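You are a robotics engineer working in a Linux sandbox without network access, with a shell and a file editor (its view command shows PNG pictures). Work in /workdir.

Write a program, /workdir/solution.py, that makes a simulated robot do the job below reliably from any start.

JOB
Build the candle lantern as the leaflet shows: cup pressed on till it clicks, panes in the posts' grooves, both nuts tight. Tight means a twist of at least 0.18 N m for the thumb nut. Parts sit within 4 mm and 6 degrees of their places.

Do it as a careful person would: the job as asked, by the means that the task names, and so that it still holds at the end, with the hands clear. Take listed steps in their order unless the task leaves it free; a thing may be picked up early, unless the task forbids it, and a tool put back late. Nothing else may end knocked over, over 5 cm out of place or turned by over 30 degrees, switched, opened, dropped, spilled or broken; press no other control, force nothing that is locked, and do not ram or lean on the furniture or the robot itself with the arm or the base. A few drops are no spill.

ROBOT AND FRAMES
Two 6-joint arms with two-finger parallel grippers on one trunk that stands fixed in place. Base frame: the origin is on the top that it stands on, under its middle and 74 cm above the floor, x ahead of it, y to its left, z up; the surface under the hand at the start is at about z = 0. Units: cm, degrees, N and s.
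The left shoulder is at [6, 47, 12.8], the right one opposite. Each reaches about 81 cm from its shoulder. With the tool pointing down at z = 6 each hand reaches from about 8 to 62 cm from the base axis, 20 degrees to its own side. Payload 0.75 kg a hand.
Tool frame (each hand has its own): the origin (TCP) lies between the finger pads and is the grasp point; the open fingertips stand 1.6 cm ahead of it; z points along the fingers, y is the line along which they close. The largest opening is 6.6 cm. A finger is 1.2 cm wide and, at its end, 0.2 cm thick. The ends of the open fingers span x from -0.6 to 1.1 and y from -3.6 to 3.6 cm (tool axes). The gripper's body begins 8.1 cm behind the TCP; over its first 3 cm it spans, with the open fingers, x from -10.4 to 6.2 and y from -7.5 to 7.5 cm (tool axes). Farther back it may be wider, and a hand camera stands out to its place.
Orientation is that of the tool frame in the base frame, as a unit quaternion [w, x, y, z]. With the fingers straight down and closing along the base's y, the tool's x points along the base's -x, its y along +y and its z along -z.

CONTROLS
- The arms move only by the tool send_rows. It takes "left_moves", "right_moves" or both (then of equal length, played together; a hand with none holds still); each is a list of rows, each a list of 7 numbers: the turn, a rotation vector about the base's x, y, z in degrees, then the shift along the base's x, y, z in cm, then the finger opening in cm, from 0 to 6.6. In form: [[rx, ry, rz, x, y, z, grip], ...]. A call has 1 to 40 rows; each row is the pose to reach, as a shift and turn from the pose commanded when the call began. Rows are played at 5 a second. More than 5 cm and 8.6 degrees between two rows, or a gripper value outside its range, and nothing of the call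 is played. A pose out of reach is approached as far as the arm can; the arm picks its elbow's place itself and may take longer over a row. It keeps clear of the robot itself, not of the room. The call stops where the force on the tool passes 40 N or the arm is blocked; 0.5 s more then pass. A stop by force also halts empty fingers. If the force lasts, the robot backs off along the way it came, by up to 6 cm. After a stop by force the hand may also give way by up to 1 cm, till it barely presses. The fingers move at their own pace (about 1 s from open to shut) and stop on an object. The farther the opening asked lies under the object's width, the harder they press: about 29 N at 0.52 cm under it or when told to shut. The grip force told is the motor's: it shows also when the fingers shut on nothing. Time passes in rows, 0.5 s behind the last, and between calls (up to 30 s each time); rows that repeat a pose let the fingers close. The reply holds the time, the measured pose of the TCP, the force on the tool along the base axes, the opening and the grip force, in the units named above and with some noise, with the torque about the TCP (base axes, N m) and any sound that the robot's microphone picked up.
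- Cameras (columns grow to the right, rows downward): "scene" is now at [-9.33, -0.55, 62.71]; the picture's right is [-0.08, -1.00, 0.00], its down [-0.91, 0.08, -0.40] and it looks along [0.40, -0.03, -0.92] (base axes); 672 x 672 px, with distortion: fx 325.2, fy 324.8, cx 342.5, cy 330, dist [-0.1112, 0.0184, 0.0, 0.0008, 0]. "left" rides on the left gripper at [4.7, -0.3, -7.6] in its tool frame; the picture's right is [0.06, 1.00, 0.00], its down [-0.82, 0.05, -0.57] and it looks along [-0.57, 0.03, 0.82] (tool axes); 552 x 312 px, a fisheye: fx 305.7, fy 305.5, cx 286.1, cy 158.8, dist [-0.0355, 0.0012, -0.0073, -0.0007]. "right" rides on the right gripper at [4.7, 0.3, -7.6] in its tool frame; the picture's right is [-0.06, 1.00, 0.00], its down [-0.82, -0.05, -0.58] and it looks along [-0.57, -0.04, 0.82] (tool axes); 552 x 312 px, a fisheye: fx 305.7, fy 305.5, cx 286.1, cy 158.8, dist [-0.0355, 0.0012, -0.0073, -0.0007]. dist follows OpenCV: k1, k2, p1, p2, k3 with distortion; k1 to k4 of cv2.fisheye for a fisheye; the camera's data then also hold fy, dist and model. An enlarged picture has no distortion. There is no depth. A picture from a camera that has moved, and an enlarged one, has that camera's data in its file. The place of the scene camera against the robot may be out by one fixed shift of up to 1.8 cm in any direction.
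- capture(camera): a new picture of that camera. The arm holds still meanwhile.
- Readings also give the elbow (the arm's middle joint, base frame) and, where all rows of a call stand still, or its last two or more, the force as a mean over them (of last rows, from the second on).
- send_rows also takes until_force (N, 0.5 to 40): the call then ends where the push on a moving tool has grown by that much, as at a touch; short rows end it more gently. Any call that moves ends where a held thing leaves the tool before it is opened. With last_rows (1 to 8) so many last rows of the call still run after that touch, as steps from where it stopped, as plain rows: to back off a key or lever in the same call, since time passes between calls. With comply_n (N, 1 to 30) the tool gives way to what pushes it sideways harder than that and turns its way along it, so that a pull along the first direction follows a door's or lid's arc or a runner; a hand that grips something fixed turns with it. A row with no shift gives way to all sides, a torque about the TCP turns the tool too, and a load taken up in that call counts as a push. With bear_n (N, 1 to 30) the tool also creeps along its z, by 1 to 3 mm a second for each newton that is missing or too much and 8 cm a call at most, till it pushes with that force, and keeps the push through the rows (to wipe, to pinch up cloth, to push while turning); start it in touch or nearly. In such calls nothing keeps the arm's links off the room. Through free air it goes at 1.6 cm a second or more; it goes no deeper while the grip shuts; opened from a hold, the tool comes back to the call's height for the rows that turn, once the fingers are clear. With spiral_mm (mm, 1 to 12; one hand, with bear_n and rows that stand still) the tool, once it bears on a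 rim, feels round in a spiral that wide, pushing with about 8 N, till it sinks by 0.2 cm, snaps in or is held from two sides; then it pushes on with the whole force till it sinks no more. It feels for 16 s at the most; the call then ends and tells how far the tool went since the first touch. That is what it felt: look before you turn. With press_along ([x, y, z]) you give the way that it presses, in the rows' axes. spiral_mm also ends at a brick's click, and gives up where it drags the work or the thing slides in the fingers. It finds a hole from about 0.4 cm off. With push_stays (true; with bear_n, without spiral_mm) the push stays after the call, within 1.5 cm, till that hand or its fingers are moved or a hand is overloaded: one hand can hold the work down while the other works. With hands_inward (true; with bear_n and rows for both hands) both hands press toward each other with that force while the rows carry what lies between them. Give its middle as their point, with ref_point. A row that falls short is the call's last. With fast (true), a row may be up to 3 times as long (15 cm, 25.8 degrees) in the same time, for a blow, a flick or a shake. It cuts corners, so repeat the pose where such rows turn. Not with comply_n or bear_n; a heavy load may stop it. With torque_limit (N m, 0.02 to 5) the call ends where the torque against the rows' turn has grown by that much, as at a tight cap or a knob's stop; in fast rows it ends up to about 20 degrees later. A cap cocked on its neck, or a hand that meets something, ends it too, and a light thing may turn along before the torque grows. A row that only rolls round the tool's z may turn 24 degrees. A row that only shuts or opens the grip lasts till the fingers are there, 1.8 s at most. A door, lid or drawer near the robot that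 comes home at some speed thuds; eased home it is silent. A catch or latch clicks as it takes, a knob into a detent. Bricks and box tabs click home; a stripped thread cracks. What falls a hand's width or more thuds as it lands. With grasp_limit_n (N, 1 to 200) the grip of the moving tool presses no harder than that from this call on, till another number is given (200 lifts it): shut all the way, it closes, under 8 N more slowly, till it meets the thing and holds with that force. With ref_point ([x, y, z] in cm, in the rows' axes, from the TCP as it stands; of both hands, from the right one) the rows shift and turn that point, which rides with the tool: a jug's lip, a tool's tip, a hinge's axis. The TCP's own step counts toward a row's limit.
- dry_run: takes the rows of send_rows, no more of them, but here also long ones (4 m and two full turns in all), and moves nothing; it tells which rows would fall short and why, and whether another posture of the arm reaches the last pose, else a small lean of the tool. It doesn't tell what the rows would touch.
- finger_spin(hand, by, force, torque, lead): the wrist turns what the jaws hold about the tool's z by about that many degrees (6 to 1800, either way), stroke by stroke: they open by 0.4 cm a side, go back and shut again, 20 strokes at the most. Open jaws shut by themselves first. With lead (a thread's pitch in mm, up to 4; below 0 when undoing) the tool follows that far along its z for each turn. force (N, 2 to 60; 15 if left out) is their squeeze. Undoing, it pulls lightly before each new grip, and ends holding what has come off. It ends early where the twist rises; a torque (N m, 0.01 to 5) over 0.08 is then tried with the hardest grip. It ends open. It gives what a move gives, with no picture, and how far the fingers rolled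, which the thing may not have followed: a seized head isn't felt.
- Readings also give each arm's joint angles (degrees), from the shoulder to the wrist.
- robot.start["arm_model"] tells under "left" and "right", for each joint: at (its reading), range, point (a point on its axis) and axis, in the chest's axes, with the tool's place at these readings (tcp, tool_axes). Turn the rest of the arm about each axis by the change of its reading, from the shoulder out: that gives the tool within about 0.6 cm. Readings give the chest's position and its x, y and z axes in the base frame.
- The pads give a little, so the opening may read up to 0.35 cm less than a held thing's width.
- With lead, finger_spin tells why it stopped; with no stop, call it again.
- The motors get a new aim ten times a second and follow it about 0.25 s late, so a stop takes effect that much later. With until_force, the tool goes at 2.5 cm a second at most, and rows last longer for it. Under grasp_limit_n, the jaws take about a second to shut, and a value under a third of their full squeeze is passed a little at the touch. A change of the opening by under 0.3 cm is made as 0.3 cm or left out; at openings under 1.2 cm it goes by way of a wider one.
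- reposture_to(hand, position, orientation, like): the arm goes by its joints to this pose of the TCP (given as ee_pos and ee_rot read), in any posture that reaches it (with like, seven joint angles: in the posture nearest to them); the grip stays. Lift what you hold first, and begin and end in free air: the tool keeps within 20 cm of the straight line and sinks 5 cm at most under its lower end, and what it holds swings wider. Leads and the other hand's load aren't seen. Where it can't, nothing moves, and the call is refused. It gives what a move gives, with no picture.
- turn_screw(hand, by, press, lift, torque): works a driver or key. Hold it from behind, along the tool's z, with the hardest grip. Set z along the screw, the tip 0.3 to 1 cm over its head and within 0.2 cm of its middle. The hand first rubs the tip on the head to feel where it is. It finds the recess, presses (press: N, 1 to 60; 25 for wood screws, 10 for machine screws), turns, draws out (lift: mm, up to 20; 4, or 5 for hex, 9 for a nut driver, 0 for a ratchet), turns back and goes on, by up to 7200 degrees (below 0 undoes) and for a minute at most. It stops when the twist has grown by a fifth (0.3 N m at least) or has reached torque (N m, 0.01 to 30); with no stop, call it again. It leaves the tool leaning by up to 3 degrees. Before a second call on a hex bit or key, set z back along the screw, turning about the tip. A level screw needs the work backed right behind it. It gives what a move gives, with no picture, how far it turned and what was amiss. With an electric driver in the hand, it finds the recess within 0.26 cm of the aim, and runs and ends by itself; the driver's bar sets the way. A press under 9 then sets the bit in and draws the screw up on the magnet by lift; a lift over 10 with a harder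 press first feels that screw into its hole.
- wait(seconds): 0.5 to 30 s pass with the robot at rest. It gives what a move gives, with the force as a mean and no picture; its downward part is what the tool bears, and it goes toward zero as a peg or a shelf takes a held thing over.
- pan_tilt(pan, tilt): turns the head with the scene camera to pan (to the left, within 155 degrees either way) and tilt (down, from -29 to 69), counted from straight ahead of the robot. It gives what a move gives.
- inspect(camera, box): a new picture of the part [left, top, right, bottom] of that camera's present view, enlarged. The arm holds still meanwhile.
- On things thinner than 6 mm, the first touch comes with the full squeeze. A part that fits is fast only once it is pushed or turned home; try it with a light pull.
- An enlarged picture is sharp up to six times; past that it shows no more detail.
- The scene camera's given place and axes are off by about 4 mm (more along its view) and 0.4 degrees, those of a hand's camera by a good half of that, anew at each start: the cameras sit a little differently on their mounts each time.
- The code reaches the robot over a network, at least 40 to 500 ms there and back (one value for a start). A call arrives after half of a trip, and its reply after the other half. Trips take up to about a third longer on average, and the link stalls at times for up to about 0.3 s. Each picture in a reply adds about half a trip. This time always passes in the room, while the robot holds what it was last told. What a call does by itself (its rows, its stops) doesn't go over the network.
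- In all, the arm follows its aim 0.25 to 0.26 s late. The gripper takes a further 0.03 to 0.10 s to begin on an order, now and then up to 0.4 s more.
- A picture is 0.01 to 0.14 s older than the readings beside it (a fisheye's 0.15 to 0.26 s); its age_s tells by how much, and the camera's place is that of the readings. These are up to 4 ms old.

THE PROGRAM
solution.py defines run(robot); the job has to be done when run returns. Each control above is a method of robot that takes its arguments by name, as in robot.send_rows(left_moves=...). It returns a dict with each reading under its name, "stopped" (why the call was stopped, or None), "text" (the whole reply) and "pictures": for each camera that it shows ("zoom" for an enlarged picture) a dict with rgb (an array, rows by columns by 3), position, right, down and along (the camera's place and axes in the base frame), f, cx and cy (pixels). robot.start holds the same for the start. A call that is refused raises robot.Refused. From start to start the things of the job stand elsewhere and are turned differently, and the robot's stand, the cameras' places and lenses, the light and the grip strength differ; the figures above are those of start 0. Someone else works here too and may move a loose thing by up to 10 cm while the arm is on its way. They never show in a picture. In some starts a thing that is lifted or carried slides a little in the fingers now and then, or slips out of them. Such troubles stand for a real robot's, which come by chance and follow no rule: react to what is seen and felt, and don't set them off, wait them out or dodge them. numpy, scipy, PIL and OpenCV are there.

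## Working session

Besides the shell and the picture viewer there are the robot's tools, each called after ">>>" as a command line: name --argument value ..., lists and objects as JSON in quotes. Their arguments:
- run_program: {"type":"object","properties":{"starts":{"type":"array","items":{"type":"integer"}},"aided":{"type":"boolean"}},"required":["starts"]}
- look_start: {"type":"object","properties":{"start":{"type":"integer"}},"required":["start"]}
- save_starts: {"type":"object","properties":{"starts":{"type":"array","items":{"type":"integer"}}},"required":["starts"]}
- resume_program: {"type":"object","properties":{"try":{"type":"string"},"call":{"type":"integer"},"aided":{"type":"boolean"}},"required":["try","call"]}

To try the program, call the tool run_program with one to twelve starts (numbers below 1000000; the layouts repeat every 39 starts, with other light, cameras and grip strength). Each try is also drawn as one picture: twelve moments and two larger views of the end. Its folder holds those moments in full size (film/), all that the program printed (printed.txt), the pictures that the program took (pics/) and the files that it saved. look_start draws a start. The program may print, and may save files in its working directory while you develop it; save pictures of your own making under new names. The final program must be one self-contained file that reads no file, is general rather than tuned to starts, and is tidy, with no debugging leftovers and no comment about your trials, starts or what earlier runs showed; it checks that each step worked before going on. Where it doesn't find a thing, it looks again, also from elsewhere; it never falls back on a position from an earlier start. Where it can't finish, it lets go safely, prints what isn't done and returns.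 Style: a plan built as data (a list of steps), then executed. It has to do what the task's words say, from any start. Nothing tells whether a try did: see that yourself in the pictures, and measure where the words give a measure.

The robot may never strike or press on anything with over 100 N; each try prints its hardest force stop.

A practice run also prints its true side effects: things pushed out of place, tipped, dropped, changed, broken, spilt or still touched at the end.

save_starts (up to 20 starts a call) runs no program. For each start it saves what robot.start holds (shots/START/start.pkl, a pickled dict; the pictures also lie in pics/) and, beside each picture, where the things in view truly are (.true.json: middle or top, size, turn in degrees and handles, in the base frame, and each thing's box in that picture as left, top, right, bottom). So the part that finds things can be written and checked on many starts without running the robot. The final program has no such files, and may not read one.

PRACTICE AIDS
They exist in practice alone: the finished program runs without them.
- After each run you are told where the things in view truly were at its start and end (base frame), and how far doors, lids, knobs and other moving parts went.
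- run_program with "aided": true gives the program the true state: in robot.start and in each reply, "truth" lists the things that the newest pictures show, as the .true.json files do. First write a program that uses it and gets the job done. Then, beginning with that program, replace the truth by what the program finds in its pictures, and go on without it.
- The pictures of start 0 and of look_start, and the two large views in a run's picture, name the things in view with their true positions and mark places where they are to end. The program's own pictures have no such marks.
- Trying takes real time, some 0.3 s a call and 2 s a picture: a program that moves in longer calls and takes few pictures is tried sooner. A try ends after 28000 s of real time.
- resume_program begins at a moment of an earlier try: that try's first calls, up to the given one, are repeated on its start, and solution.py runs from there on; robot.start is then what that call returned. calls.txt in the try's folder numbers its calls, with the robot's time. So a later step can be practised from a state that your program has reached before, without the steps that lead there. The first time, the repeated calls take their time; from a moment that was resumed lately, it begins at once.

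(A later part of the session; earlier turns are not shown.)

```bash
cd /workdir && cat src/h_sight.py src/j_job.py; cat sol_dev.py harness.py
```

```text
# ---------------------------------------------------------------- looking

def on_table(body, shift, turn):
    """A thing that stands flat may be out along the table and about the vertical only."""
    return Loose(body, (shift, shift, 0), (0, 0, 0 if body.kind.round and abs(body.pose[2, 2]) > 0.9 else turn))


def outline_points(bodies):
    return np.vstack([apply(body.pose, body.shape.cloud[::3]) for body in bodies])


class Sight:
    """Takes pictures, and corrects the poses of things, hands and cameras by them."""

    GOOD = 0.5  # the least quality of a fit that is believed

    def __init__(self, rig, things):
        self.rig, self.things = rig, things
        pictures = rig.robot.start["pictures"]
        self.lenses = {name: Lens(pictures[name]) for name in ("scene", "left", "right")}
        self.head = Body("scene camera", None, camera_pose(pictures["scene"]))
        self.table = None

    def view(self, arm=None, points=None):
        """A picture from an arm's camera, or else the scene camera; enlarged around points where they are given."""
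        name, camera = (arm.side, arm.camera) if arm else ("scene", self.head)
        if points is None:
            picture = self.rig.robot.capture(camera=name)["pictures"][name]
        else:
            lens = self.lenses[name]
            pixels = lens.project(apply(inv(camera.pose), points))
            low, high = pixels.min(0), pixels.max(0)
            side = int(np.clip((high - low).max() + 24, lens.size.max() / 6, lens.size.min()))
            corner = np.clip((low + high - side) / 2, 0, lens.size - side).astype(int)
            box = [*corner.tolist(), *(corner + side).tolist()]
            picture = self.rig.robot.inspect(camera=name, box=box)["pictures"]["zoom"]
        if arm:
            arm.stand(arm.linkage.sharpen(arm.joints, camera_pose(picture) @ inv(arm.mount)))
        return View(picture, camera)

    def turn_head(self, pan, tilt):
        self.rig.note(self.rig.robot.pan_tilt(pan=pan, tilt=tilt))
        self.head.pose = camera_pose(self.rig.robot.capture(camera="scene")["pictures"]["scene"])

    def screens(self):
        return [thing for thing in self.things if thing.name != "mast"]

    def measure(self, arm, views, bodies, loose, search=True, least=GOOD):
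        """Fit bodies to the views, with the arm's hand loose too; a poor fit changes nothing and gives None."""
        if arm:
            loose = [Loose(arm.hand, doubt=arm.linkage.expect(arm.joints)), *loose]
        fit = Fit(views, bodies, loose, self.screens())
        fit = fit.search() if search else fit.refine()
        if fit.quality(bodies[0]) < least:
            for item in loose:
                item.undo()
            return None
        if arm:
            root = loose[0].root
            arm.linkage.learn(arm.joints, arm.hand.pose, root @ fit.doubt[:6, :6] @ root.T)
            arm.stand(arm.joints)
        return fit

    def find_fingers(self, arm, views):
        """Correct the place of a hand's camera by where it sees the open fingers."""
        fingers = Body("fingers", finger_outline(), parent=arm.hand)
        arm.camera.local = arm.mount
        return Fit(views, [fingers], [Loose(arm.camera, 0.2, 0.25)]).search().quality()

    def find_table(self, view):
        """Note the table's outline, and the leaflet that stands on it."""
        rim = view.on_level(view.patch(view.tint("grey", self.things)), 0)
        self.table = cv2.convexHull(rim[:, :2].astype(np.float32))
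        sheet = view.patch(view.tint("white", self.things))
        if len(sheet) > 200:
            left, right = view.on_level([sheet[np.argmax(sheet @ way)] for way in ((-1, 1), (1, 1))], 0)
            yaw = np.degrees(np.arctan2(right[0] - left[0], left[1] - right[1]))
            self.things.append(Body("leaflet", leaflet_shape(), flat(*(left + right)[:2] / 2, yaw)))

    def over_table(self, place, margin=0.0):
        return cv2.pointPolygonTest(self.table, (float(place[0]), float(place[1])), True) > margin

    def guesses(self, view, kind, lean, count=14):
        """Poses at which a kind of thing, at a lean, fills a patch of its colour that nothing known accounts for."""
        covered, tint = view.cover(self.things), view.tint(kind.tint, self.things)
        free = tint & ~covered
        fill = np.where(covered, 0.3, tint)
        period, stance = 360 if lean % 180 else kind.period, kind.resting(rot(lean * Y))
        yaws = [0] if period == 15 else np.arange(-period / 2, period / 2, 15 if lean else 6)
        cloud = apply(stance, kind.shape.cloud)[:, :2]
        middle, half = (cloud.max(0) + cloud.min(0)) / 2, np.ptp(cloud, axis=0) / 2
        step = np.clip(half.max() / 6, 0.5, 2.0) * (0.5 if kind is STRAP else 1)
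        places = np.mgrid[-12:72:step, -70:70:step, 0:1].reshape(3, -1).T
        places = places[view.shows(places) & np.array([self.over_table(place, 2.0) for place in places])]
        rim = oblong(*half + 0.9, 0.8, *middle)
        rim = np.concatenate(np.linspace(rim, np.roll(rim, 1, 0), 6, endpoint=False))
        found = []
        for yaw in yaws:
            inner, outer = apply(flat(0, 0, yaw) @ stance, kind.shape.filling), apply(flat(0, 0, yaw), rim)
            likely = places[view.read(free, places[:, None] + inner[:6]).sum(1) > 1]
            in_front = 0.1 + ((likely - view.camera.place)[:, :2] @ outer[:, :2].T < 0)
            scores = (view.read(fill, likely[:, None] + inner).mean(1)
                      - np.sum(view.read(free, likely[:, None] + outer) * in_front, 1) / in_front.sum(1))
            found += [(scores[k], *likely[k, :2], yaw) for k in np.argsort(-scores)[:300] if scores[k] > 0.45]
        frames, standing = [], [thing for thing in self.things if isinstance(thing, Part)]
        for score, x, y, yaw in sorted(found, reverse=True):
            frame = flat(x, y, yaw)
            if any(length((x, y) - other[:2, 3]) < 2.2 and abs(wrap(yaw - yaw_of(other), period)) < 15 + lean / 9
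                   for _, other in frames):
                continue
            if (all(self.over_table(point) for point in apply(frame, oblong(*half, 0, *middle)))
                    and all(gap(kind.shape, frame @ stance, thing.shape, thing.pose) > -1.0 for thing in standing)):
                frames.append((score, frame))
                if len(frames) == count:
                    break
        return [(score, frame @ stance) for score, frame in frames]

    def find(self, arm, view, bodies, leans):
        """Look in a view for a part and what rides on it; a small one is made sure of in an enlarged picture."""
        part, before, found = bodies[0], bodies[0].pose, []
        for lean in leans:
            ranked = []
            for score, frame in self.guesses(view, part.kind, lean):
                turns = 0 if lean else round((yaw_of(before) - yaw_of(frame)) / part.kind.period)
                part.pose = frame @ flat(0, 0, turns * part.kind.period)
                quality = Fit([view], bodies, [on_table(part, 0.8, 3 + lean / 15)], self.screens()).search(800, 2).quality()
                if quality > 0.42:
                    log(part.name, lean, round(score, 2), round(quality, 2), part.place[:2], yaw_of(part.pose).round())
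                    ranked.append((quality + score / 2, part.pose))
                if quality > 0.8:
                    break
            for _, part.pose in sorted(ranked, key=lambda item: -item[0])[:4 if lean % 180 else 2]:
                if part.kind in LARGE:
                    return True
                close = self.view(arm, outline_points(bodies))
                quality = Fit([close], bodies, [on_table(part, 0.4, 1.5 + lean / 15)], self.screens()).search().quality()
                log('   close', part.name, lean, round(quality, 2), part.place[:2])
                if quality > self.GOOD:
                    found.append((quality, part.pose))
                if quality > 0.8:
                    break
        part.pose = max(found, key=lambda item: item[0], default=(0, before))[1]
        return bool(found)

    def still_there(self, view, bodies):
        """Whether a view bears out a part where it stood, or hides it."""
        loose = on_table(bodies[0], 0.3, 1.0)
        fit = Fit([view], bodies, [loose], self.screens()).search(500, 2)
        shown = np.mean(view.shows(outline_points(bodies), set(self.screens()) - set(bodies)))
        log('still', bodies[0].name, round(fit.quality(), 2), round(shown, 2), loose.strain()[:2] * 0.3)
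        if shown < 0.5 or length(loose.strain()) < 1:
            loose.undo()
        return shown < 0.5 or fit.quality() > 0.45

    def find_head(self, anchors):
        """Correct the scene camera's height and lean by how the large things stand on the table."""
        views = [self.view(None, outline_points([anchor])) for anchor in anchors]
        for _ in range(3):
            loose = [Loose(self.head, (0, 0, 0.8), (0.5, 0.5, 0)), *[on_table(anchor, 1, 1) for anchor in anchors]]
            fit = Fit(views, anchors, loose, self.screens()).refine((6, 4, 3, 2, 1.5, 1))
        return fit.quality()

    def find_grooves(self, view, post):
        """Of a post's four ways round, take the one whose grooves the picture shows; gives whether that is news."""
        first, shown = post.local, []
        for turn in range(0, 360, 90):
            post.local = first @ flat(0, 0, turn)
            fit = Fit([view], [post], [Loose(post, 0.05, 0.5)], self.screens()).refine((2, 1.5, 1))
            shown.append(fit.support[post] - 0.35 * fit.seen[post])
        post.local = first @ flat(0, 0, 90 * np.argmax(shown))
        log('grooves', np.array(shown), yaw_of(post.pose))
        return np.argmax(shown) > 0


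# ---------------------------------------------------------------- knowing the table

PARKED = np.array([0.0, -20.0, 80.0, 0.0, 120.0, 0.0])


def bearing_of(arm, place):
    outward = place - arm.linkage.shoulder
    return np.degrees(np.arctan2(outward[1], outward[0]))


class Workshop:
    """The robot, and what it knows of the table."""

    def __init__(self, robot):
        self.rig = Rig(robot)
        self.left, self.right = self.arms = self.rig.arms
        self.things = [*self.arm_bodies(), *[arm.pedestal for arm in self.arms]]
        self.sight = Sight(self.rig, self.things)
        self.things.append(Body("mast", mast_shape(self.sight.head.place)))
        self.kit = [Part(kind) for kind in LARGE + SMALL]
        self.kit += [Part(*item, rack) for rack in self.kit for item in rack.kind.stock]
        self.deck, self.base, self.post_rack, self.pane_rack = self.kit[:4]

    def parts(self, *kinds):
        """The parts whose places are known."""
        return [part for part in self.kit if part in self.things and (part.kind in kinds or not kinds)]

    def missing(self, *kinds):
        return [part for part in self.kit
                if part not in self.things and part.parent is None and (part.kind in kinds or not kinds)]

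    def family(self, part):
        return [part, *[other for other in self.kit if other is not part and other.rides_on(part)]]

    def forget(self, part):
        self.things[:] = [thing for thing in self.things if not thing.rides_on(part)]

    def arm_bodies(self):
        return [body for arm in self.arms for body in (arm.hand, *arm.limbs)]

    def other(self, arm):
        return self.right if arm is self.left else self.left

    def glazier(self):
        """The arm by the pane rack, which also does most of the steps after the panes."""
        return min(self.arms, key=lambda arm: length(self.pane_rack.place - arm.linkage.shoulder))

    def space(self, arm, without=(), also=(), **options):
        return Space(arm, [thing for thing in (*self.things, *also) if thing not in without], **options)

    def go(self, arm, joints, stride=3.5):
        if joints is None:
            raise Trouble(f"the {arm.side} hand does not reach")
        self.rig.travel({arm: self.space(arm).route(joints)}, stride)

    def park(self, *arms):
        for arm in arms or self.arms:
            if np.abs(arm.joints - PARKED).max() > 4:
                self.go(arm, PARKED)

    def wake(self):
        """Take the hands up and aside, learn where their cameras sit, and turn the head to the table."""
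        paths = {}
        for arm in self.arms:
            foot, outward = arm.linkage.shoulder * [1, 1, 0], (arm.hand.place - arm.linkage.shoulder) * [1, 1, 0]
            raised = arm.linkage.solve(pose(foot + outward * min(1, 41 / length(outward)) + 31 * Z, arm.hand.pose[:3, :3]))
            paths[arm] = [arm.joints if raised is None else raised, PARKED]
        self.rig.travel(paths, 3.0)
        for arm in self.arms:
            self.sight.find_fingers(arm, [View(self.rig.robot.start["pictures"][arm.side], arm.camera),
                                          self.sight.view(arm)])
        self.sight.turn_head(0, 62)

    def survey(self):
        view = self.sight.view()
        if self.sight.table is None:
            self.sight.find_table(view)
        self.look_for(None, view, *LARGE)
        if self.sight.find_head(self.parts(*LARGE)) < self.sight.GOOD:
            raise Trouble("the large parts are not where they seemed")
        self.look_for(None, view)
        posts = self.parts(CORNER_POST)
        view = self.sight.view(None, outline_points(posts or [self.base]))
        for post in posts:
            self.sight.find_grooves(view, post)

    def look_for(self, arm, view, *kinds):
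        for part in self.missing(*kinds):
            if self.sight.find(arm, view, self.family(part), part.kind.leans if part.home else (0,)):
                self.things += self.family(part)

    def look_round(self):
        """Check that the things stand where they stood, and look for those that do not."""
        view = self.sight.view()
        for part in self.parts():
            if part.parent is None and not self.sight.still_there(view, self.family(part)):
                self.forget(part)
        self.look_for(None, view)

    def search(self, *kinds):
        """Look for missing parts: with the head, then with each hand's camera from above."""
        if self.missing(*kinds):
            self.park()
            self.look_round()
        for x, y in ((50, -20), (30, -42), (50, -42), (20, -14), (50, 28), (48, 6), (22, 22)):
            if self.missing(*kinds):
                arm = self.left if y > 0 else self.right
                self.park(self.other(arm))
                for joints in self.viewpoints(arm, np.array([x, y, 0.0]), [0], (-15, 0, 15, 30)):
                    self.go(arm, joints)
                    self.look_for(arm, self.sight.view(arm))

    def viewpoints(self, arm, target, rolls, tilts=(10, 25, 40, 55)):
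        """Postures from which the arm's camera looks at a point, one for each roll of the tool."""
        space, bearing = self.space(arm), bearing_of(arm, target)
        for roll in rolls:
            for tilt, distance in product(tilts, (32, 36, 40)):
                axes = hand_down(bearing, tilt) @ rot(roll * Z)
                place = target - axes @ (distance * np.array([-0.45, 0, 0.89]) + arm.mount[:3, 3])
                joints = arm.linkage.solve(pose(place, axes))
                if place[2] > 16 and space.clearance(joints) >= FAR - 0.5:
                    yield joints
                    break

    def calibrate(self):
        """Learn the errors of both arms by looking, from several sides, at large things whose poses are known."""
        for arm in self.arms:
            self.park(self.other(arm))
            anchors = sorted(self.parts(BASE, TOP_FRAME, PANE_RACK), key=lambda part: (
                part is not self.base, length(part.place - arm.linkage.shoulder)))
            looks = 0
            for anchor, rolls in zip(anchors, ((0, -80, 80, 160), (0, 90))):
                for joints in self.viewpoints(arm, anchor.place + 3 * Z, rolls):
                    self.go(arm, joints)
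                    looks += bool(self.sight.measure(arm, [self.sight.view(arm)], [anchor], [on_table(anchor, 0.05, 0.1)]))
            if looks < 4:
                raise Trouble(f"the {arm.side} camera does not see the parts where the head saw them")
        shift = np.mean([arm.linkage.errors[10:13] for arm in self.arms], 0) * [1, 1, 0]
        for body in (self.sight.head, *[thing for thing in self.things if thing.name == "leaflet"], *self.kit):
            if body.parent is None:
                body.pose = shifted(body.pose, -shift)
        for arm in self.arms:
            arm.linkage.errors[10:13] -= shift
            arm.stand(arm.joints)
import sys; sys.path.insert(0,'/workdir')
def run(robot):
    import harness as H
    H.cv2.setNumThreads(1)
    b=H.main(robot,until='check the lantern')
    nuts=[s for s in H.LAST['seats'].values() if s.swing]
    if len(nuts)==2 and H.LAST.get('until'):
        for seat in nuts:
            arm,span=b.reach_nut(seat); b.wind_up(arm,seat); H.log('VERIFY',b.twist(arm,span,0.18))
        print('finished',H.carry_out(b,H.LAST['plan'][-1],2))
"""dev only: logging, checkpoints, truth"""
from dev import *
import dev,os,traceback
LOG=open('log.txt','w') if not os.getcwd().rstrip('/').endswith('workdir') else sys.stdout
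class Counted:
    def __init__(s,robot,n=0): s.__dict__.update(r=robot,n=n,truth=None,last=None,t=0,pic=None)
    def __getattr__(s,k):
        a=getattr(s.r,k)
        if k in('start','Refused'): return a
        def f(**kw):
            s.__dict__['n']+=1; r=a(**kw); s.__dict__['last']=r
            if r.get('truth'):
                s.__dict__['truth']=r['truth']
                if k in('capture','inspect'): print(json.dumps([s.n,[(t['name'],t['centre'],t['yaw'],t['tilt'],t['foot_top_z']) for t in r['truth']]]),file=open('truth.txt','a'))
            if 't' in r: s.__dict__['t']=r['t']
            if 'left_grip_width' in r: print(s.n,r['t'],k,len(kw.get('left_moves') or kw.get('right_moves') or []),*[x for a in('left','right') if a+'_moves' in kw for x in(a[0],r[a+'_ee_pos'],r[a+'_grip_width'],r[a+'_grip_force'],r[a+'_ft_force'],r[a+'_moment'],kw[a+'_moves'][-1][-1])],int(time.time()),file=open('raw.txt','a'))
            if r.get('stopped'): log('STOPPED',r['stopped'])
            extra=[l for l in r['text'].split('\n') if not l.startswith(('t:','left_','right_','chest','head pan','left joints allow','right joints allow','taken','truth'))] if k not in('capture','inspect') else []
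            if extra: log('EXTRA',extra,[k for k in r if not k.startswith(('left_','right_','chest','head')) and k not in('t','text','pictures','stopped','truth')])
            return r
        return f
R=[None]; LAST={}
def log(*a):
    print('[%d %.0fs]'%((R[0].n,R[0].t) if R[0] else (0,0)),*a,file=LOG,flush=True)
dev.log=log
def fmt(T): return '(%.2f %.2f %.2f y%.1f l%.1f)'%(*T[:3,3],yaw_of(T),lean_of(T))
_measure=Sight.measure
def measure(self,arm,views,bodies,loose,*a,**k):
    t=time.process_time(); h0=arm.hand.pose if arm else None; fits=[]
    _undo=Loose.undo; shots=[]
    def draw():
        if not shots: shots.append([overlay(v,bodies,self.screens()) for v in views])
    def undo(s): draw(); _undo(s)
    _q=Fit.quality
    def q(s,b=None): fits[:]=[s]; return _q(s,b)
    Loose.undo=undo; Fit.quality=q
    try: f=_measure(self,arm,views,bodies,loose,*a,**k)
    finally: Loose.undo=_undo; Fit.quality=_q
    draw(); os.makedirs('ov',exist_ok=True); mont(shots[0],len(views),'ov/%04d.jpg'%R[0].n)
    log('look',arm.side[0] if arm else '-','OK' if f else 'FAIL',' '.join('%s %.2f/%d'%(b.name[:6],fits[0].quality(b),fits[0].seen[b]) for b in bodies[:4]),'| hand',offset(arm.hand.pose,h0) if arm else '',
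        *['| %s %s'%(l.body.name,offset(l.frame(),(l.first if l.body.parent is None else l.body.parent.pose@l.first)@l.pivot)) for l in loose[:2]],'%.1fs'%(time.process_time()-t))
    return f
Sight.measure=measure
def wrap_robot(robot,n=0): R[0]=Counted(robot,n); return R[0]
KINDS={k.name:k for k in list(globals().values()) if isinstance(k,Kind)}
class Pk(pickle.Pickler):
    def persistent_id(s,o):
        if isinstance(o,Kind): return ('kind',o.name)
        if isinstance(o,Counted): return ('robot','')
        if isinstance(o,Shape):
            for k in KINDS.values():
                if k.shape is o: return ('shape',k.name)
        if isinstance(o,Seat): return ('seat',o.name)
def seats_of(plan):
    out={}
    for step in plan:
        for a in step[2:]:
            for s in a if isinstance(a,list) else [a]:
                if isinstance(s,Seat): out[s.name]=s
    return out
def save(b,plan,number,tag=''):
    with open('state_%d.pkl'%R[0].n,'wb') as f: Pk(f).dump((b,{n:(s.part,s.turn) for n,s in seats_of(plan).items()},plan[number][0],R[0].n))
    log('=====',plan[number][0],tag,'cpu %.0f'%time.process_time(),'rss',__import__('resource').getrusage(0).ru_maxrss//1024,time.strftime('%H:%M'))
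def load(robot,path):
    plan=make_plan(); seats=seats_of(plan); c=wrap_robot(robot) if robot else None
    class Up(pickle.Unpickler):
        def persistent_load(s,p): return {'kind':lambda:KINDS[p[1]],'shape':lambda:KINDS[p[1]].shape,'robot':lambda:c,'seat':lambda:seats[p[1]]}[p[0]]()
    b,st,name,n=Up(open('/workdir/runs/'+path,'rb')).load()
    for k,(part,turn) in st.items(): seats[k].part,seats[k].turn=part,turn
    if robot:
        c.__dict__['n']=n
        for a in b.arms:
            if a.side+'_ee_pos' in robot.start: assert np.abs(a.linkage.read(robot.start,a.side)-a.joints).max()<1,'wrong call'
    if os.path.exists('/workdir/upgrade.py'): exec(open('/workdir/upgrade.py').read(),{**globals(),'b':b,'plan':plan})
    return b,plan,[s[0] for s in plan].index(name)
def show_truth(*names):
    for t in R[0].truth or []:
        if any(n in t['name'] for n in names): log('   truth',t['name'],t['centre'],t['yaw'],t['tilt'],t['foot_top_z'])
_nudge=Rig.nudge
VERBOSE=[0]
def nudge(self,arm,goal,point,shift):
    b=apply(arm.hand.pose,point); _nudge(self,arm,goal,point,shift); a=apply(arm.hand.pose,point)
    if VERBOSE[0]: log('   nudge',shift,'gone',a-b,'miss',apply(goal,point)-a,offset(goal,arm.hand.pose)[3:],'F',arm.force)
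Rig.nudge=nudge
def _print(*a): log('PRINT',*a); print(*a)
dev.print=_print
def main(robot,path=None,until=None,strict=False):
    if path: b,plan,first=load(robot,path)
    else: b,plan,first=Builder(wrap_robot(robot)),make_plan(),0
    for number,step in list(enumerate(plan))[first:]:
        save(b,plan,number)
        LAST.update(seats=seats_of(plan),plan=plan)
        if until and step[0].startswith(until): LAST['until']=1; return b
        if step[0]=='press the cup on':
            for p in b.parts(): log('   map',p.name,fmt(p.pose))
        try: ok=carry_out(b,step,*([1] if strict else []))
        except Exception: log(traceback.format_exc()); raise
        if not ok:
            if not strict: carry_out(b,("let go",Builder.give_up),2)
            print('not done:',step[0]); return b
    log('BUILT'); print('built in %.0f s'%R[0].t); return b
NAMES={'lantern base':BASE,'beeswax candle':CANDLE,'corner post':CORNER_POST,'glass pane':GLASS,'top frame':TOP_FRAME,'copper hood':HOOD,'strap handle':STRAP,'candle cup':CUP,'thumb nut':NUT}
```

```bash
cd /workdir && cat src/d_view.py src/g_plan.py; cat edit1.py dev.py upgrade.py tr.py
```

```text
# ---------------------------------------------------------------- pictures

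def camera_pose(picture):
    axes = np.array([picture["right"], picture["down"], picture["along"]], float).T
    return pose(picture["position"], Rotation.from_matrix(axes).as_matrix())


class Lens:
    def __init__(self, picture):
        self.focal = np.array([picture["f"], picture.get("fy", picture["f"])])
        self.centre = np.array([picture["cx"], picture["cy"]])
        self.size = np.array(picture["rgb"].shape[1::-1])
        self.model = picture.get("model")
        self.dist = np.asarray(picture.get("dist", np.zeros(5)), float)

    def project(self, points):
        """Pixels of points given in the camera's frame."""
        plane = points[..., :2] / np.maximum(points[..., 2:], 1e-3)
        k = self.dist
        if self.model == "fisheye":
            radius = np.maximum(length(plane), 1e-9)[..., None]
            a = np.minimum(np.arctan(radius), 1.3)
            plane = plane / radius * a * (1 + k[0] * a**2 + k[1] * a**4 + k[2] * a**6 + k[3] * a**8)
        elif self.model:
            plane = plane.clip(-3, 3)
            x, y = plane[..., 0], plane[..., 1]
            r2 = x * x + y * y
            gain = 1 + k[0] * r2 + k[1] * r2**2 + k[4] * r2**3
            plane = np.stack([x * gain + 2 * k[2] * x * y + k[3] * (r2 + 2 * x * x),
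                              y * gain + 2 * k[3] * x * y + k[2] * (r2 + 2 * y * y)], -1)
        return plane * self.focal + self.centre - PIXEL_CENTRE

    def rays(self, pixels):
        """Directions, in the camera's frame, of pixels."""
        pixels = np.asarray(pixels, float).reshape(-1, 1, 2) + PIXEL_CENTRE
        matrix = np.array([[self.focal[0], 0, self.centre[0]], [0, self.focal[1], self.centre[1]], [0, 0, 1]])
        undo = cv2.fisheye.undistortPoints if self.model == "fisheye" else cv2.undistortPoints
        plane = undo(pixels, matrix, self.dist).reshape(-1, 2)
        return unit(np.c_[plane, np.ones(len(plane))])


PIXEL_CENTRE = 0.5


class View:
    """A picture, and the camera (a Body) that took it."""

    def __init__(self, picture, camera):
        self.rgb, self.lens, self.camera = picture["rgb"], Lens(picture), camera
        light = cv2.GaussianBlur(np.sqrt(self.rgb.astype(np.float32) + 12) * 16, (0, 0), 0.8)
        self.slopes = [cv2.Sobel(light, cv2.CV_32F, *order, ksize=3) / 8 for order in ((1, 0), (0, 1))]
        self._maps = {}

    def project(self, points):
        return self.lens.project(apply(inv(self.camera.pose), points))

    def inside(self, pixels, margin=3):
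        return np.all((pixels > margin) & (pixels < self.lens.size - 1 - margin), -1)

    def on_level(self, pixels, z):
        """Where the pixels' rays meet the level z."""
        eye = self.camera.pose
        rays = self.lens.rays(pixels) @ eye[:3, :3].T
        return eye[:3, 3] + rays * ((z - eye[2, 3]) / np.minimum(rays[:, 2], -1e-3))[:, None]

    def read(self, layer, points):
        """What a layer as large as the picture holds at the points' pixels."""
        pixels = np.rint(self.project(points)).astype(int).clip(0, self.lens.size - 1)
        return layer[pixels[..., 1], pixels[..., 0]]

    def shows(self, points, screens=()):
        shown = self.inside(self.project(points)) & (apply(inv(self.camera.pose), points)[:, 2] > 2)
        shown[shown] = ~self.hidden(points[shown], screens)
        return shown

    def cover(self, bodies):
        """The pixels that the bodies fill."""
        layer = np.zeros(self.rgb.shape[:2], np.uint8)
        for body in bodies:
            for corners in () if body.shape.clear else body.shape.corners:
                points = apply(inv(self.camera.pose) @ body.pose, corners)
                pixels = self.lens.project(points[points[:, 2] > 0.2 * length(points)])
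                if len(pixels) > 2:
                    cv2.fillConvexPoly(layer, cv2.convexHull(np.rint(pixels).astype(np.int32)), 1)
        return cv2.dilate(layer, np.ones((3, 3), np.uint8)) > 0

    def tint(self, name, screens):
        """The pixels of a colour, judged against the grey of the table."""
        table = np.mgrid[4:56:1.5, -42:43:1.5, 0:1].reshape(3, -1).T
        grey = np.median(self.read(self.rgb, table[self.shows(table, screens)]), 0) + 1
        light = cv2.GaussianBlur(self.rgb.astype(np.float32), (0, 0), 0.7) / grey + 0.05
        warm, dark = light[..., 0] > 1.45 * light[..., 2], light.mean(2) < 0.6
        return {"warm": warm, "black": dark & ~warm, "white": light.min(2) > 1.4,
                "grey": (light.max(2) < 1.18 * light.min(2)) & ~dark & (light.min(2) < 1.6),
                "glassy": (light[..., 0] > 1.2 * light[..., 2]) | (light[..., 1] > 1.07 * light[..., 0])}[name]

    def patch(self, layer):
        """The pixels around the largest patch of a layer."""
        layer = cv2.morphologyEx(layer.astype(np.uint8), cv2.MORPH_OPEN, np.ones((7, 7), np.uint8))
        outlines = cv2.findContours(layer, cv2.RETR_EXTERNAL, cv2.CHAIN_APPROX_NONE)[0]
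        return max(outlines, key=cv2.contourArea)[:, 0] if outlines else np.zeros((0, 2))

    def hidden(self, points, bodies):
        hidden = np.zeros(len(points), bool)
        for body in bodies:
            back = inv(body.pose)
            hidden |= body.shape.hides(apply(back, points), apply(back, self.camera.place))
        return hidden

    def samples(self, body, screens, spacing=5.0):
        """Points along the body's visible edges: place and direction (its own frame) and weight."""
        edges, frame = body.shape.edges, body.pose
        eye = apply(inv(frame), self.camera.place)
        facing = [np.sum(unit(eye - edges[:, :3]) * edges[:, k:k + 3], 1) for k in (6, 9)]
        edges = edges[np.where(edges[:, 12] > 0, facing[0] * facing[1] < 0, np.maximum(*facing) > 0.03)]
        span = length(self.project(apply(frame, edges[:, :3])) - self.project(apply(frame, edges[:, 3:6])))
        counts = np.clip(np.rint(span / spacing), 1, 40).astype(int)
        index = np.repeat(np.arange(len(edges)), counts)
        share = (np.arange(len(index)) - np.repeat(np.cumsum(counts) - counts, counts) + 1.0) / (counts[index] + 1)
        along = (edges[:, 3:6] - edges[:, :3])[index]
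        points = edges[index, :3] + along * share[:, None]
        weights = edges[index, 13] * np.minimum(span / counts / spacing, 1.0)[index]
        keep = self.shows(apply(frame, points), {body, *screens})
        return points[keep], unit(along[keep]), weights[keep]

    def normals(self, points, directions):
        """Pixels of edge points, and the direction across the edge there."""
        pixels = self.project(points)
        along = unit(self.project(points + 0.02 * directions) - pixels)
        return pixels, np.stack([-along[..., 1], along[..., 0]], -1)

    def profiles(self, pixels, normals, reach):
        """Strength of edges that run the right way, sampled across each edge point."""
        steps = np.arange(-reach, reach + 1, dtype=np.float32)
        along = np.c_[normals[:, 1], -normals[:, 0]]
        total = [0, 0]
        for side in (-1.5, 0, 1.5):
            grid = ((pixels + side * along)[:, None] + steps[None, :, None] * normals[:, None]).astype(np.float32)
            total = [t + cv2.remap(s, grid, None, cv2.INTER_LINEAR) / 3 for t, s in zip(total, self.slopes)]
        across, lengthwise = [length(total[0] * n[:, None, :1] + total[1] * n[:, None, 1:]) for n in (normals, along)]
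        return np.sqrt(np.maximum(across**2 - lengthwise**2, 0))

    def edge_maps(self, blur):
        """For eight directions, how near each pixel is to an edge of that direction (0 to 1)."""
        if blur not in self._maps:
            maps = []
            for angle in np.arange(8) * np.pi / 8:
                c, s = float(np.cos(angle)), float(np.sin(angle))
                across = (c * self.slopes[0] + s * self.slopes[1])**2
                lengthwise = (c * self.slopes[1] - s * self.slopes[0])**2
                strength = np.sqrt(np.maximum(across.sum(2) - 3 * lengthwise.sum(2), 0))
                strength = strength**2 / (strength**2 + EDGE_LEVEL**2)
                wide = cv2.dilate(strength, np.ones((2 * (blur // 2) + 1,) * 2, np.uint8))
                maps.append(np.pad(cv2.GaussianBlur(wide, (0, 0), 0.3 + blur / 2), 1))
            self._maps[blur] = np.array(maps)
        return self._maps[blur]

    def edge_scores(self, pixels, normals, blur):
        bins = np.rint(np.arctan2(normals[..., 1], normals[..., 0]) * 8 / np.pi).astype(int) % 8
        cells = (np.rint(pixels) + 1).clip(0, self.lens.size + 1).astype(int)
        return self.edge_maps(blur)[bins, cells[..., 1], cells[..., 0]]


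EDGE_LEVEL = 4.0


# ---------------------------------------------------------------- fitting shapes to pictures

class Loose:
    """A body whose pose a fit may change, with how far (cm, degrees) about its pivot it is likely to be out."""

    def __init__(self, body, shift=0.0, turn=0.0, pivot=(0, 0, 0), axes=np.eye(3), doubt=None):
        self.body, self.pivot = body, pose(pivot)
        spread = np.r_[np.ones(3) * shift, np.ones(3) * turn].clip(1e-4)
        self.root = np.kron(np.eye(2), axes) * spread if doubt is None else np.linalg.cholesky(doubt)
        self.first = body.local.copy()

    def frame(self):
        return self.body.pose @ self.pivot

    def step(self, amount):
        self.body.pose = moved(self.frame(), self.root @ amount) @ inv(self.pivot)

    def strain(self):
        """How far it has gone, in units of the likely error."""
        first = self.first if self.body.parent is None else self.body.parent.pose @ self.first
        return np.linalg.solve(self.root, offset(self.frame(), first @ self.pivot))

    def undo(self):
        self.body.local = self.first.copy()


class Trace:
    """The edge points of one body in one view."""

    def __init__(self, view, body, screens, spacing=5.0):
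        self.view, self.body = view, body
        self.points, self.directions, self.weights = view.samples(body, screens, spacing)

    def locate(self):
        frame = self.body.pose
        self.world = apply(frame, self.points)
        self.pixels, self.normals = self.view.normals(self.world, self.directions @ frame[:3, :3].T)

    def flow(self, loose):
        """Pixel motion of each point for each unit of each loose body's error."""
        eye = inv(self.view.camera.pose)
        local = apply(eye, self.world)
        jacobian = np.stack([self.view.lens.project(local + 0.01 * axis) - self.pixels for axis in eye[:3, :3].T], -1)
        blocks = []
        for item in loose:
            sign = int(self.body.rides_on(item.body)) - int(self.view.camera.rides_on(item.body))
            lever = np.radians(np.cross((self.world - item.frame()[:3, 3])[:, None], jacobian))
            blocks.append(sign * 100 * np.concatenate([jacobian, lever], 2) @ item.root)
        return np.concatenate(blocks, 2)

    def match(self, reach, width):
        """For each point: the distance to the likeliest edge across it, and how clear that edge is."""
        strength = self.view.profiles(self.pixels, self.normals, reach + 1)
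        left, mid, right = strength[:, :-2], strength[:, 1:-1], strength[:, 2:]
        places = np.arange(-reach, reach + 1) + (0.5 * (left - right) / np.minimum(left - 2 * mid + right, -1e-6)).clip(-1, 1)
        clear = ((mid >= left) & (mid > right)) * mid**2 / (mid**2 + EDGE_LEVEL**2)
        best = np.argmax(clear * mid**0.3 * np.exp(-0.5 * (places / width)**2), 1)
        rows = np.arange(len(best))
        return places[rows, best], clear[rows, best]


class Fit:
    """Moves loose bodies until their shapes' edges lie on the pictures' edges."""

    def __init__(self, views, bodies, loose, screens=()):
        self.views, self.bodies, self.loose = views, bodies, loose
        self.screens = [*bodies, *screens]
        self.support, self.seen, self.doubt = {}, {}, None

    def traces(self, spacing=5.0):
        traces = [Trace(view, body, self.screens, spacing) for view in self.views for body in self.bodies]
        return [trace for trace in traces if len(trace.points) > 2]

    def state(self):
        return [item.body.local.copy() for item in self.loose]

    def restore(self, state):
        for item, local in zip(self.loose, state):
            item.body.local = local.copy()

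    def step(self, amount):
        for k, item in enumerate(self.loose):
            item.step(amount[6 * k:6 * k + 6])

    def refine(self, widths=(4, 3, 2, 1.5, 1, 1), traces=None):
        traces = self.traces() if traces is None else traces
        size = 6 * len(self.loose)
        for width in widths:
            normal, pull = np.eye(size), -np.concatenate([item.strain() for item in self.loose])
            self.support = dict.fromkeys(self.bodies, 0.0)
            self.seen = dict.fromkeys(self.bodies, 1e-6)
            for trace in traces:
                trace.locate()
                miss, clear = trace.match(int(2 * width + 1), width)
                rows = np.einsum("ni,nij->nj", trace.normals, trace.flow(self.loose))
                weight = trace.weights * clear / (1 + (miss / (0.8 * width))**2)**2 / (1.2 * width)**2
                normal += rows.T @ (rows * weight[:, None])
                pull += rows.T @ (miss * weight)
                self.support[trace.body] += np.sum(trace.weights * clear * np.exp(-0.5 * miss**2))
                self.seen[trace.body] += trace.weights.sum()
            self.doubt = np.linalg.inv(normal)
            self.step(self.doubt @ pull)
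        return self

    def quality(self, body=None):
        """The share of a body's expected edges (or of all) that the pictures bear out."""
        bodies = self.bodies if body is None else [body]
        return sum(self.support[b] for b in bodies) / sum(self.seen[b] for b in bodies)

    def search(self, tries=3000, keep=5):
        """Try many poses within the likely error, refine the best few, and stay with the best."""
        traces = self.traces(7.0)
        if not traces:
            return self.refine(traces=traces)
        for trace in traces:
            trace.locate()
        start, size = self.state(), 6 * len(self.loose)
        flows = [trace.flow(self.loose) for trace in traces]
        picks = [np.linspace(0, len(t.points) - 1, min(len(t.points), 120)).astype(int) for t in traces]
        total = sum(trace.weights.sum() for trace in traces)

        def score(amounts, blur):
            result = -0.003 * np.sum(amounts**2, 1)
            for trace, flow, pick in zip(traces, flows, picks):
                pixels = trace.pixels[pick] + (amounts @ flow[pick].reshape(-1, size).T).reshape(len(amounts), -1, 2)
                hits = trace.view.edge_scores(pixels, trace.normals[pick], blur) @ trace.weights[pick]
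                result = result + hits * len(trace.points) / len(pick) / total
            return result

        stacked = np.concatenate([flow.reshape(-1, size) for flow in flows])
        power, ways = np.linalg.eigh(2 * stacked.T @ stacked / len(stacked))
        sway = np.sqrt(power.clip(1e-9))
        random = np.random.default_rng(0)
        amounts = np.vstack([np.zeros(size), 1.2 * random.standard_normal((tries, size))])
        blur = int(np.clip(sway.max() / 5, 2, 8))
        scores = score(amounts, blur)
        seeds = []
        for index in np.argsort(-scores):
            if all(length((amounts[index] - seed) @ ways * sway) > 1.5 * blur for seed in seeds):
                seeds.append(amounts[index])
                if len(seeds) == 3 * keep:
                    break
        seeds = np.array(seeds)
        for stride, blur in ((blur, blur), (blur / 2, blur), (2.5, 2), (1.5, 2), (1.0, 2)):
            jumps = random.standard_normal((len(seeds), 60, size)) * np.minimum(0.5, 0.6 * stride / sway) @ ways.T
            jumps[:, 0] = 0
            trials = seeds[:, None] + jumps
            scores = score(trials.reshape(-1, size), blur).reshape(len(seeds), -1)
            seeds = trials[np.arange(len(seeds)), scores.argmax(1)]
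        results = []
        for seed in seeds[np.argsort(-scores.max(1))[:keep]]:
            self.restore(start)
            self.step(seed)
            self.refine((3, 2, 1.5, 1), traces)
            strain = np.concatenate([item.strain() for item in self.loose])
            results.append((self.quality() - 0.003 * strain @ strain, self.state()))
        self.restore(max(results, key=lambda result: result[0])[1])
        return self.refine((2, 1.5, 1, 1))


# ---------------------------------------------------------------- free space

def box_around(shape, frame):
    middle, half = shape.bounds
    return np.r_[apply(frame, middle), np.abs(frame[:3, :3]) @ half]


class Space:
    """Where one arm may go among the things as they stand, with a load that may slide down by sag."""

    def __init__(self, arm, things, opening=None, sag=0.0):
        self.arm, self.linkage = arm, arm.linkage
        riding = [thing for thing in things if thing is arm.held]
        self.load = [(thing.shape, thing.local @ pose(-drop * Z)) for thing in riding for drop in {0.0, sag}]
        self.hand = arm.hand.shape if opening is None else hand_shape(round(opening, 1))
        self.fixed = [(thing.shape, thing.pose) for thing in things if thing not in (*riding, arm.hand, *arm.limbs)]
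        self.boxes = np.array([box_around(*item) for item in self.fixed])
        self.own = np.array([thing is arm.pedestal for thing in things if thing not in (*riding, arm.hand, *arm.limbs)])

    def distance(self, shape, frame, skip=False):
        box = box_around(shape, frame)
        near = np.all(np.abs(self.boxes[:, :3] - box[:3]) < self.boxes[:, 3:] + box[3:] + FAR, 1) & ~np.array(skip)
        return min([FAR] + [gap(shape, frame, *self.fixed[k]) for k in np.flatnonzero(near)])

    def clearance(self, joints, table=True):
        """How near the arm and its load come to anything, up to FAR."""
        if joints is None:
            return -FAR
        tool = self.linkage.real(joints)
        moving = [(self.hand, tool), *[(shape, tool @ local) for shape, local in self.load]]
        result = min(self.distance(shape, frame) for shape, frame in moving)
        for limb, frame in zip(self.arm.limbs, self.linkage.limb_poses(joints)):
            result = min(result, self.distance(limb.shape, frame, self.own) - 0.5)
        if table:
            result = min(result, *[apply(frame, shape.cloud)[:, 2].min() for shape, frame in moving])
        return result

    def open_between(self, start, end, margin):
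        count = self.linkage.rows_for(start, end, 1.6)
        shares = np.arange(1, count + 1) / (count + 1)
        order = np.argsort(np.arange(count) * 0.618 % 1)
        return all(self.clearance(start + (end - start) * share) >= margin for share in shares[order])

    def column(self, joints, way):
        """A posture and those beyond it along a way, as far as the arm can go without coming nearer to things."""
        nodes, tool, room = [joints], self.linkage.real(joints), self.clearance(joints)
        least = min(room, 1.0) - (1.0 if room < 0 and way is Z else 0.15)
        for rise in (1.5, 3, 5, 7.5, 10, 13, 16, 20) if way is Z else (1.5, 3, 5):
            above = self.linkage.solve(shifted(tool, rise * way))
            if (tool[2, 3] + rise * way[2] > 38 or self.clearance(above) < least or abs(above[5] - joints[5]) > 45
                    or not self.open_between(nodes[-1], above, least)):
                break
            nodes.append(above)
        return nodes

    def way_out(self, joints):
        """Postures that lead into the open: straight up or, where the arm cannot rise, aslant."""
        upward = self.column(joints, Z)
        if self.clearance(upward[-1]) > 0.6 or self.clearance(joints) < -0.2:
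            return upward
        ways = [unit(rot(heading * Z) @ X + slope * Z) for slope in (1, 0.1) for heading in range(0, 360, 30)]
        return max([upward, *(self.column(joints, way) for way in ways)], key=lambda nodes: self.clearance(nodes[-1]))

    def span(self, path):
        places = [np.r_[self.linkage.told(joints)[:3, 3], joints[3:] / 8] for joints in path]
        return length(np.diff(places, axis=0)).sum()

    def stopover(self, start, target, random):
        """A posture near start, rather toward target, with the fingers pointing much the same way; or None."""
        joints = start + (target - start) * random.choice([0, random.random()])
        step = random.normal((0, -4, 0, 0, 0, 0), (10, 10, 14, 0, 7, 20)) * random.choice([0.4, 1.0])
        joints = joints + step - step[1:3].sum() * np.eye(6)[4]
        tools = [self.linkage.told(posture) for posture in (joints, start, target)]
        places, leans = np.abs([tool[:3, 3] for tool in tools]), [180 - lean_of(tool) for tool in tools]
        if (self.linkage.allowed(joints) and self.linkage.joints_told(tools[0], self.linkage.STRETCH) is not None
                and np.all(places[0] < np.max([*places[1:], (50, 48, 38)], 0)) and leans[0] < max(20, *leans[1:])):
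            return joints
        return None

    def route(self, goal):
        """Postures that lead from where the arm is to the goal posture, as clear of everything as may be."""
        random, ends = np.random.default_rng(0), (self.arm.joints, goal)
        columns = [self.way_out(joints) for joints in ends]
        for margin, tries in ((2.3, 120), (1.7, 250), (1.1, 500), (0.5, 700)):
            trees = [[column[:k + 1] for k, joints in enumerate(column) if self.clearance(joints) > margin]
                     for column in columns]
            pairs = sorted(product(*trees), key=lambda pair: self.span(pair[0] + pair[1][::-1]))
            for attempt in range(tries if pairs else 0):
                for there, back in pairs:
                    if self.open_between(there[-1], back[-1], margin):
                        return self.straighten(there + back[::-1], margin)
                side, pairs = attempt % 2, []
                branch = trees[side][random.integers(len(trees[side]))]
                joints = self.stopover(branch[-1], ends[1 - side], random)
                if self.clearance(joints) > margin and self.open_between(branch[-1], joints, margin):
                    trees[side].append(branch + [joints])
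                    nearest = sorted(trees[1 - side], key=lambda other: length((other[-1] - joints)[:3]))[:3]
                    pairs = [(trees[side][-1], other)[::1 - 2 * side] for other in nearest]
        raise Trouble(f"the {self.arm.side} arm has no free way")

    def straighten(self, path, margin):
        """Leave out the postures that a path can do without, and its start."""
        roomy, kept = [self.clearance(joints) > margin for joints in path], [0]
        while kept[-1] < len(path) - 1:
            at = kept[-1]
            kept.append(next(k for k in range(len(path) - 1, at, -1) if k == at + 1 or (
                roomy[at] and roomy[k] and self.open_between(path[at], path[k], margin))))
        return [path[k] for k in kept[1:]]
import re
def sub(path, old, new, count=1):
    s=open('src/'+path).read()
    assert s.count(old)>=1,(path,old[:60])
    assert count!=1 or s.count(old)==1,(path,old[:60],s.count(old))
    open('src/'+path,'w').write(s.replace(old,new))
def between(path, start, end, new):
    s=open('src/'+path).read()
    assert s.count(start)==1,(path,start,s.count(start))
    a=s.index(start); b=s.index(end,a+len(start)) if end else len(s)
    open('src/'+path,'w').write(s[:a]+new+s[b:])
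import glob,pickle,json,sys,time
for f in sorted(glob.glob('/workdir/src/*.py')): exec(compile(open(f).read(),f,'exec'))
np.set_printoptions(precision=2,suppress=True,linewidth=180)
from mont import mont
def pics(run): return [l for l in pickle.load(open(run+'/log.pkl','rb')) if l[5] is not None]
def overlay(view,bodies,screens=(),k=1,crop=None,gamma=0.8):
    im=cv2.resize((255*(view.rgb/255)**gamma).astype(np.uint8),None,fx=k,fy=k,interpolation=cv2.INTER_CUBIC)
    allp=[]
    for b in bodies:
        t=Trace(view,b,[*bodies,*screens],4.0)
        if len(t.points)==0: continue
        t.locate(); gap,clear=t.match(3,1); allp.append(t.pixels)
        for p,g,c in zip(t.pixels,gap,clear):
            q=np.rint((p+0.5)*k-0.5).astype(int)
            im[max(q[1],0):q[1]+1+(k>1),max(q[0],0):q[0]+1+(k>1)]=(0,255,0) if abs(g)<1 and c>0.4 else (255,0,255)
    if crop and allp:
        a=np.vstack(allp); c=((a.min(0)+a.max(0))/2*k).astype(int); c=c.clip(crop//2,np.maximum(np.array(im.shape[1::-1])-crop//2,crop//2))
        im=im[max(c[1]-crop//2,0):c[1]+crop//2,max(c[0]-crop//2,0):c[0]+crop//2]
    return im
def filepic(base):
    p=json.load(open(base+'.json')); p['rgb']=cv2.imread(base+'.png')[...,::-1].copy(); return p
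def rectify(view,frame,hx,hy,s=40):
    gx,gy=np.meshgrid(np.arange(-hx,hx,1/s),np.arange(hy,-hy,-1/s))
    px=view.project(apply(frame,np.stack([gx,gy,0*gx],-1))).astype(np.float32)
    return cv2.remap(view.rgb,px,None,cv2.INTER_CUBIC)
def pic_of(run,n):
    calls=[int(l.split()[0]) for l in open('/workdir/runs/%s/calls.txt'%run) if l.split()[-1] in('capture','inspect')]
    files=sorted((f for f in glob.glob('/workdir/runs/%s/pics/*.json'%run) if '.true' not in f),key=lambda f:int(f.split('/')[-1].split('_')[0]))
    return files[len(files)-len(calls)+calls.index(n)][:-5]
b.deck,b.base,b.post_rack,b.pane_rack=b.kit[:4]
if not b.under_way or len(b.under_way)==2: b.under_way=None,None,None
"""tr.py RUN first last name...: truth lines"""
import sys,json
run,a,b,*names=sys.argv[1:]
last=None
for l in open(f'/workdir/runs/{run}/truth.txt'):
    n,T=json.loads(l)
    if int(a)<=n<=int(b):
        s=' | '.join('%s %s y%s t%s z%s'%(t[0].split()[-1],t[1],t[2],t[3],t[4]) for t in T if any(k in t[0] for k in names))
        if s!=last: print(n,s)
        last=s
```

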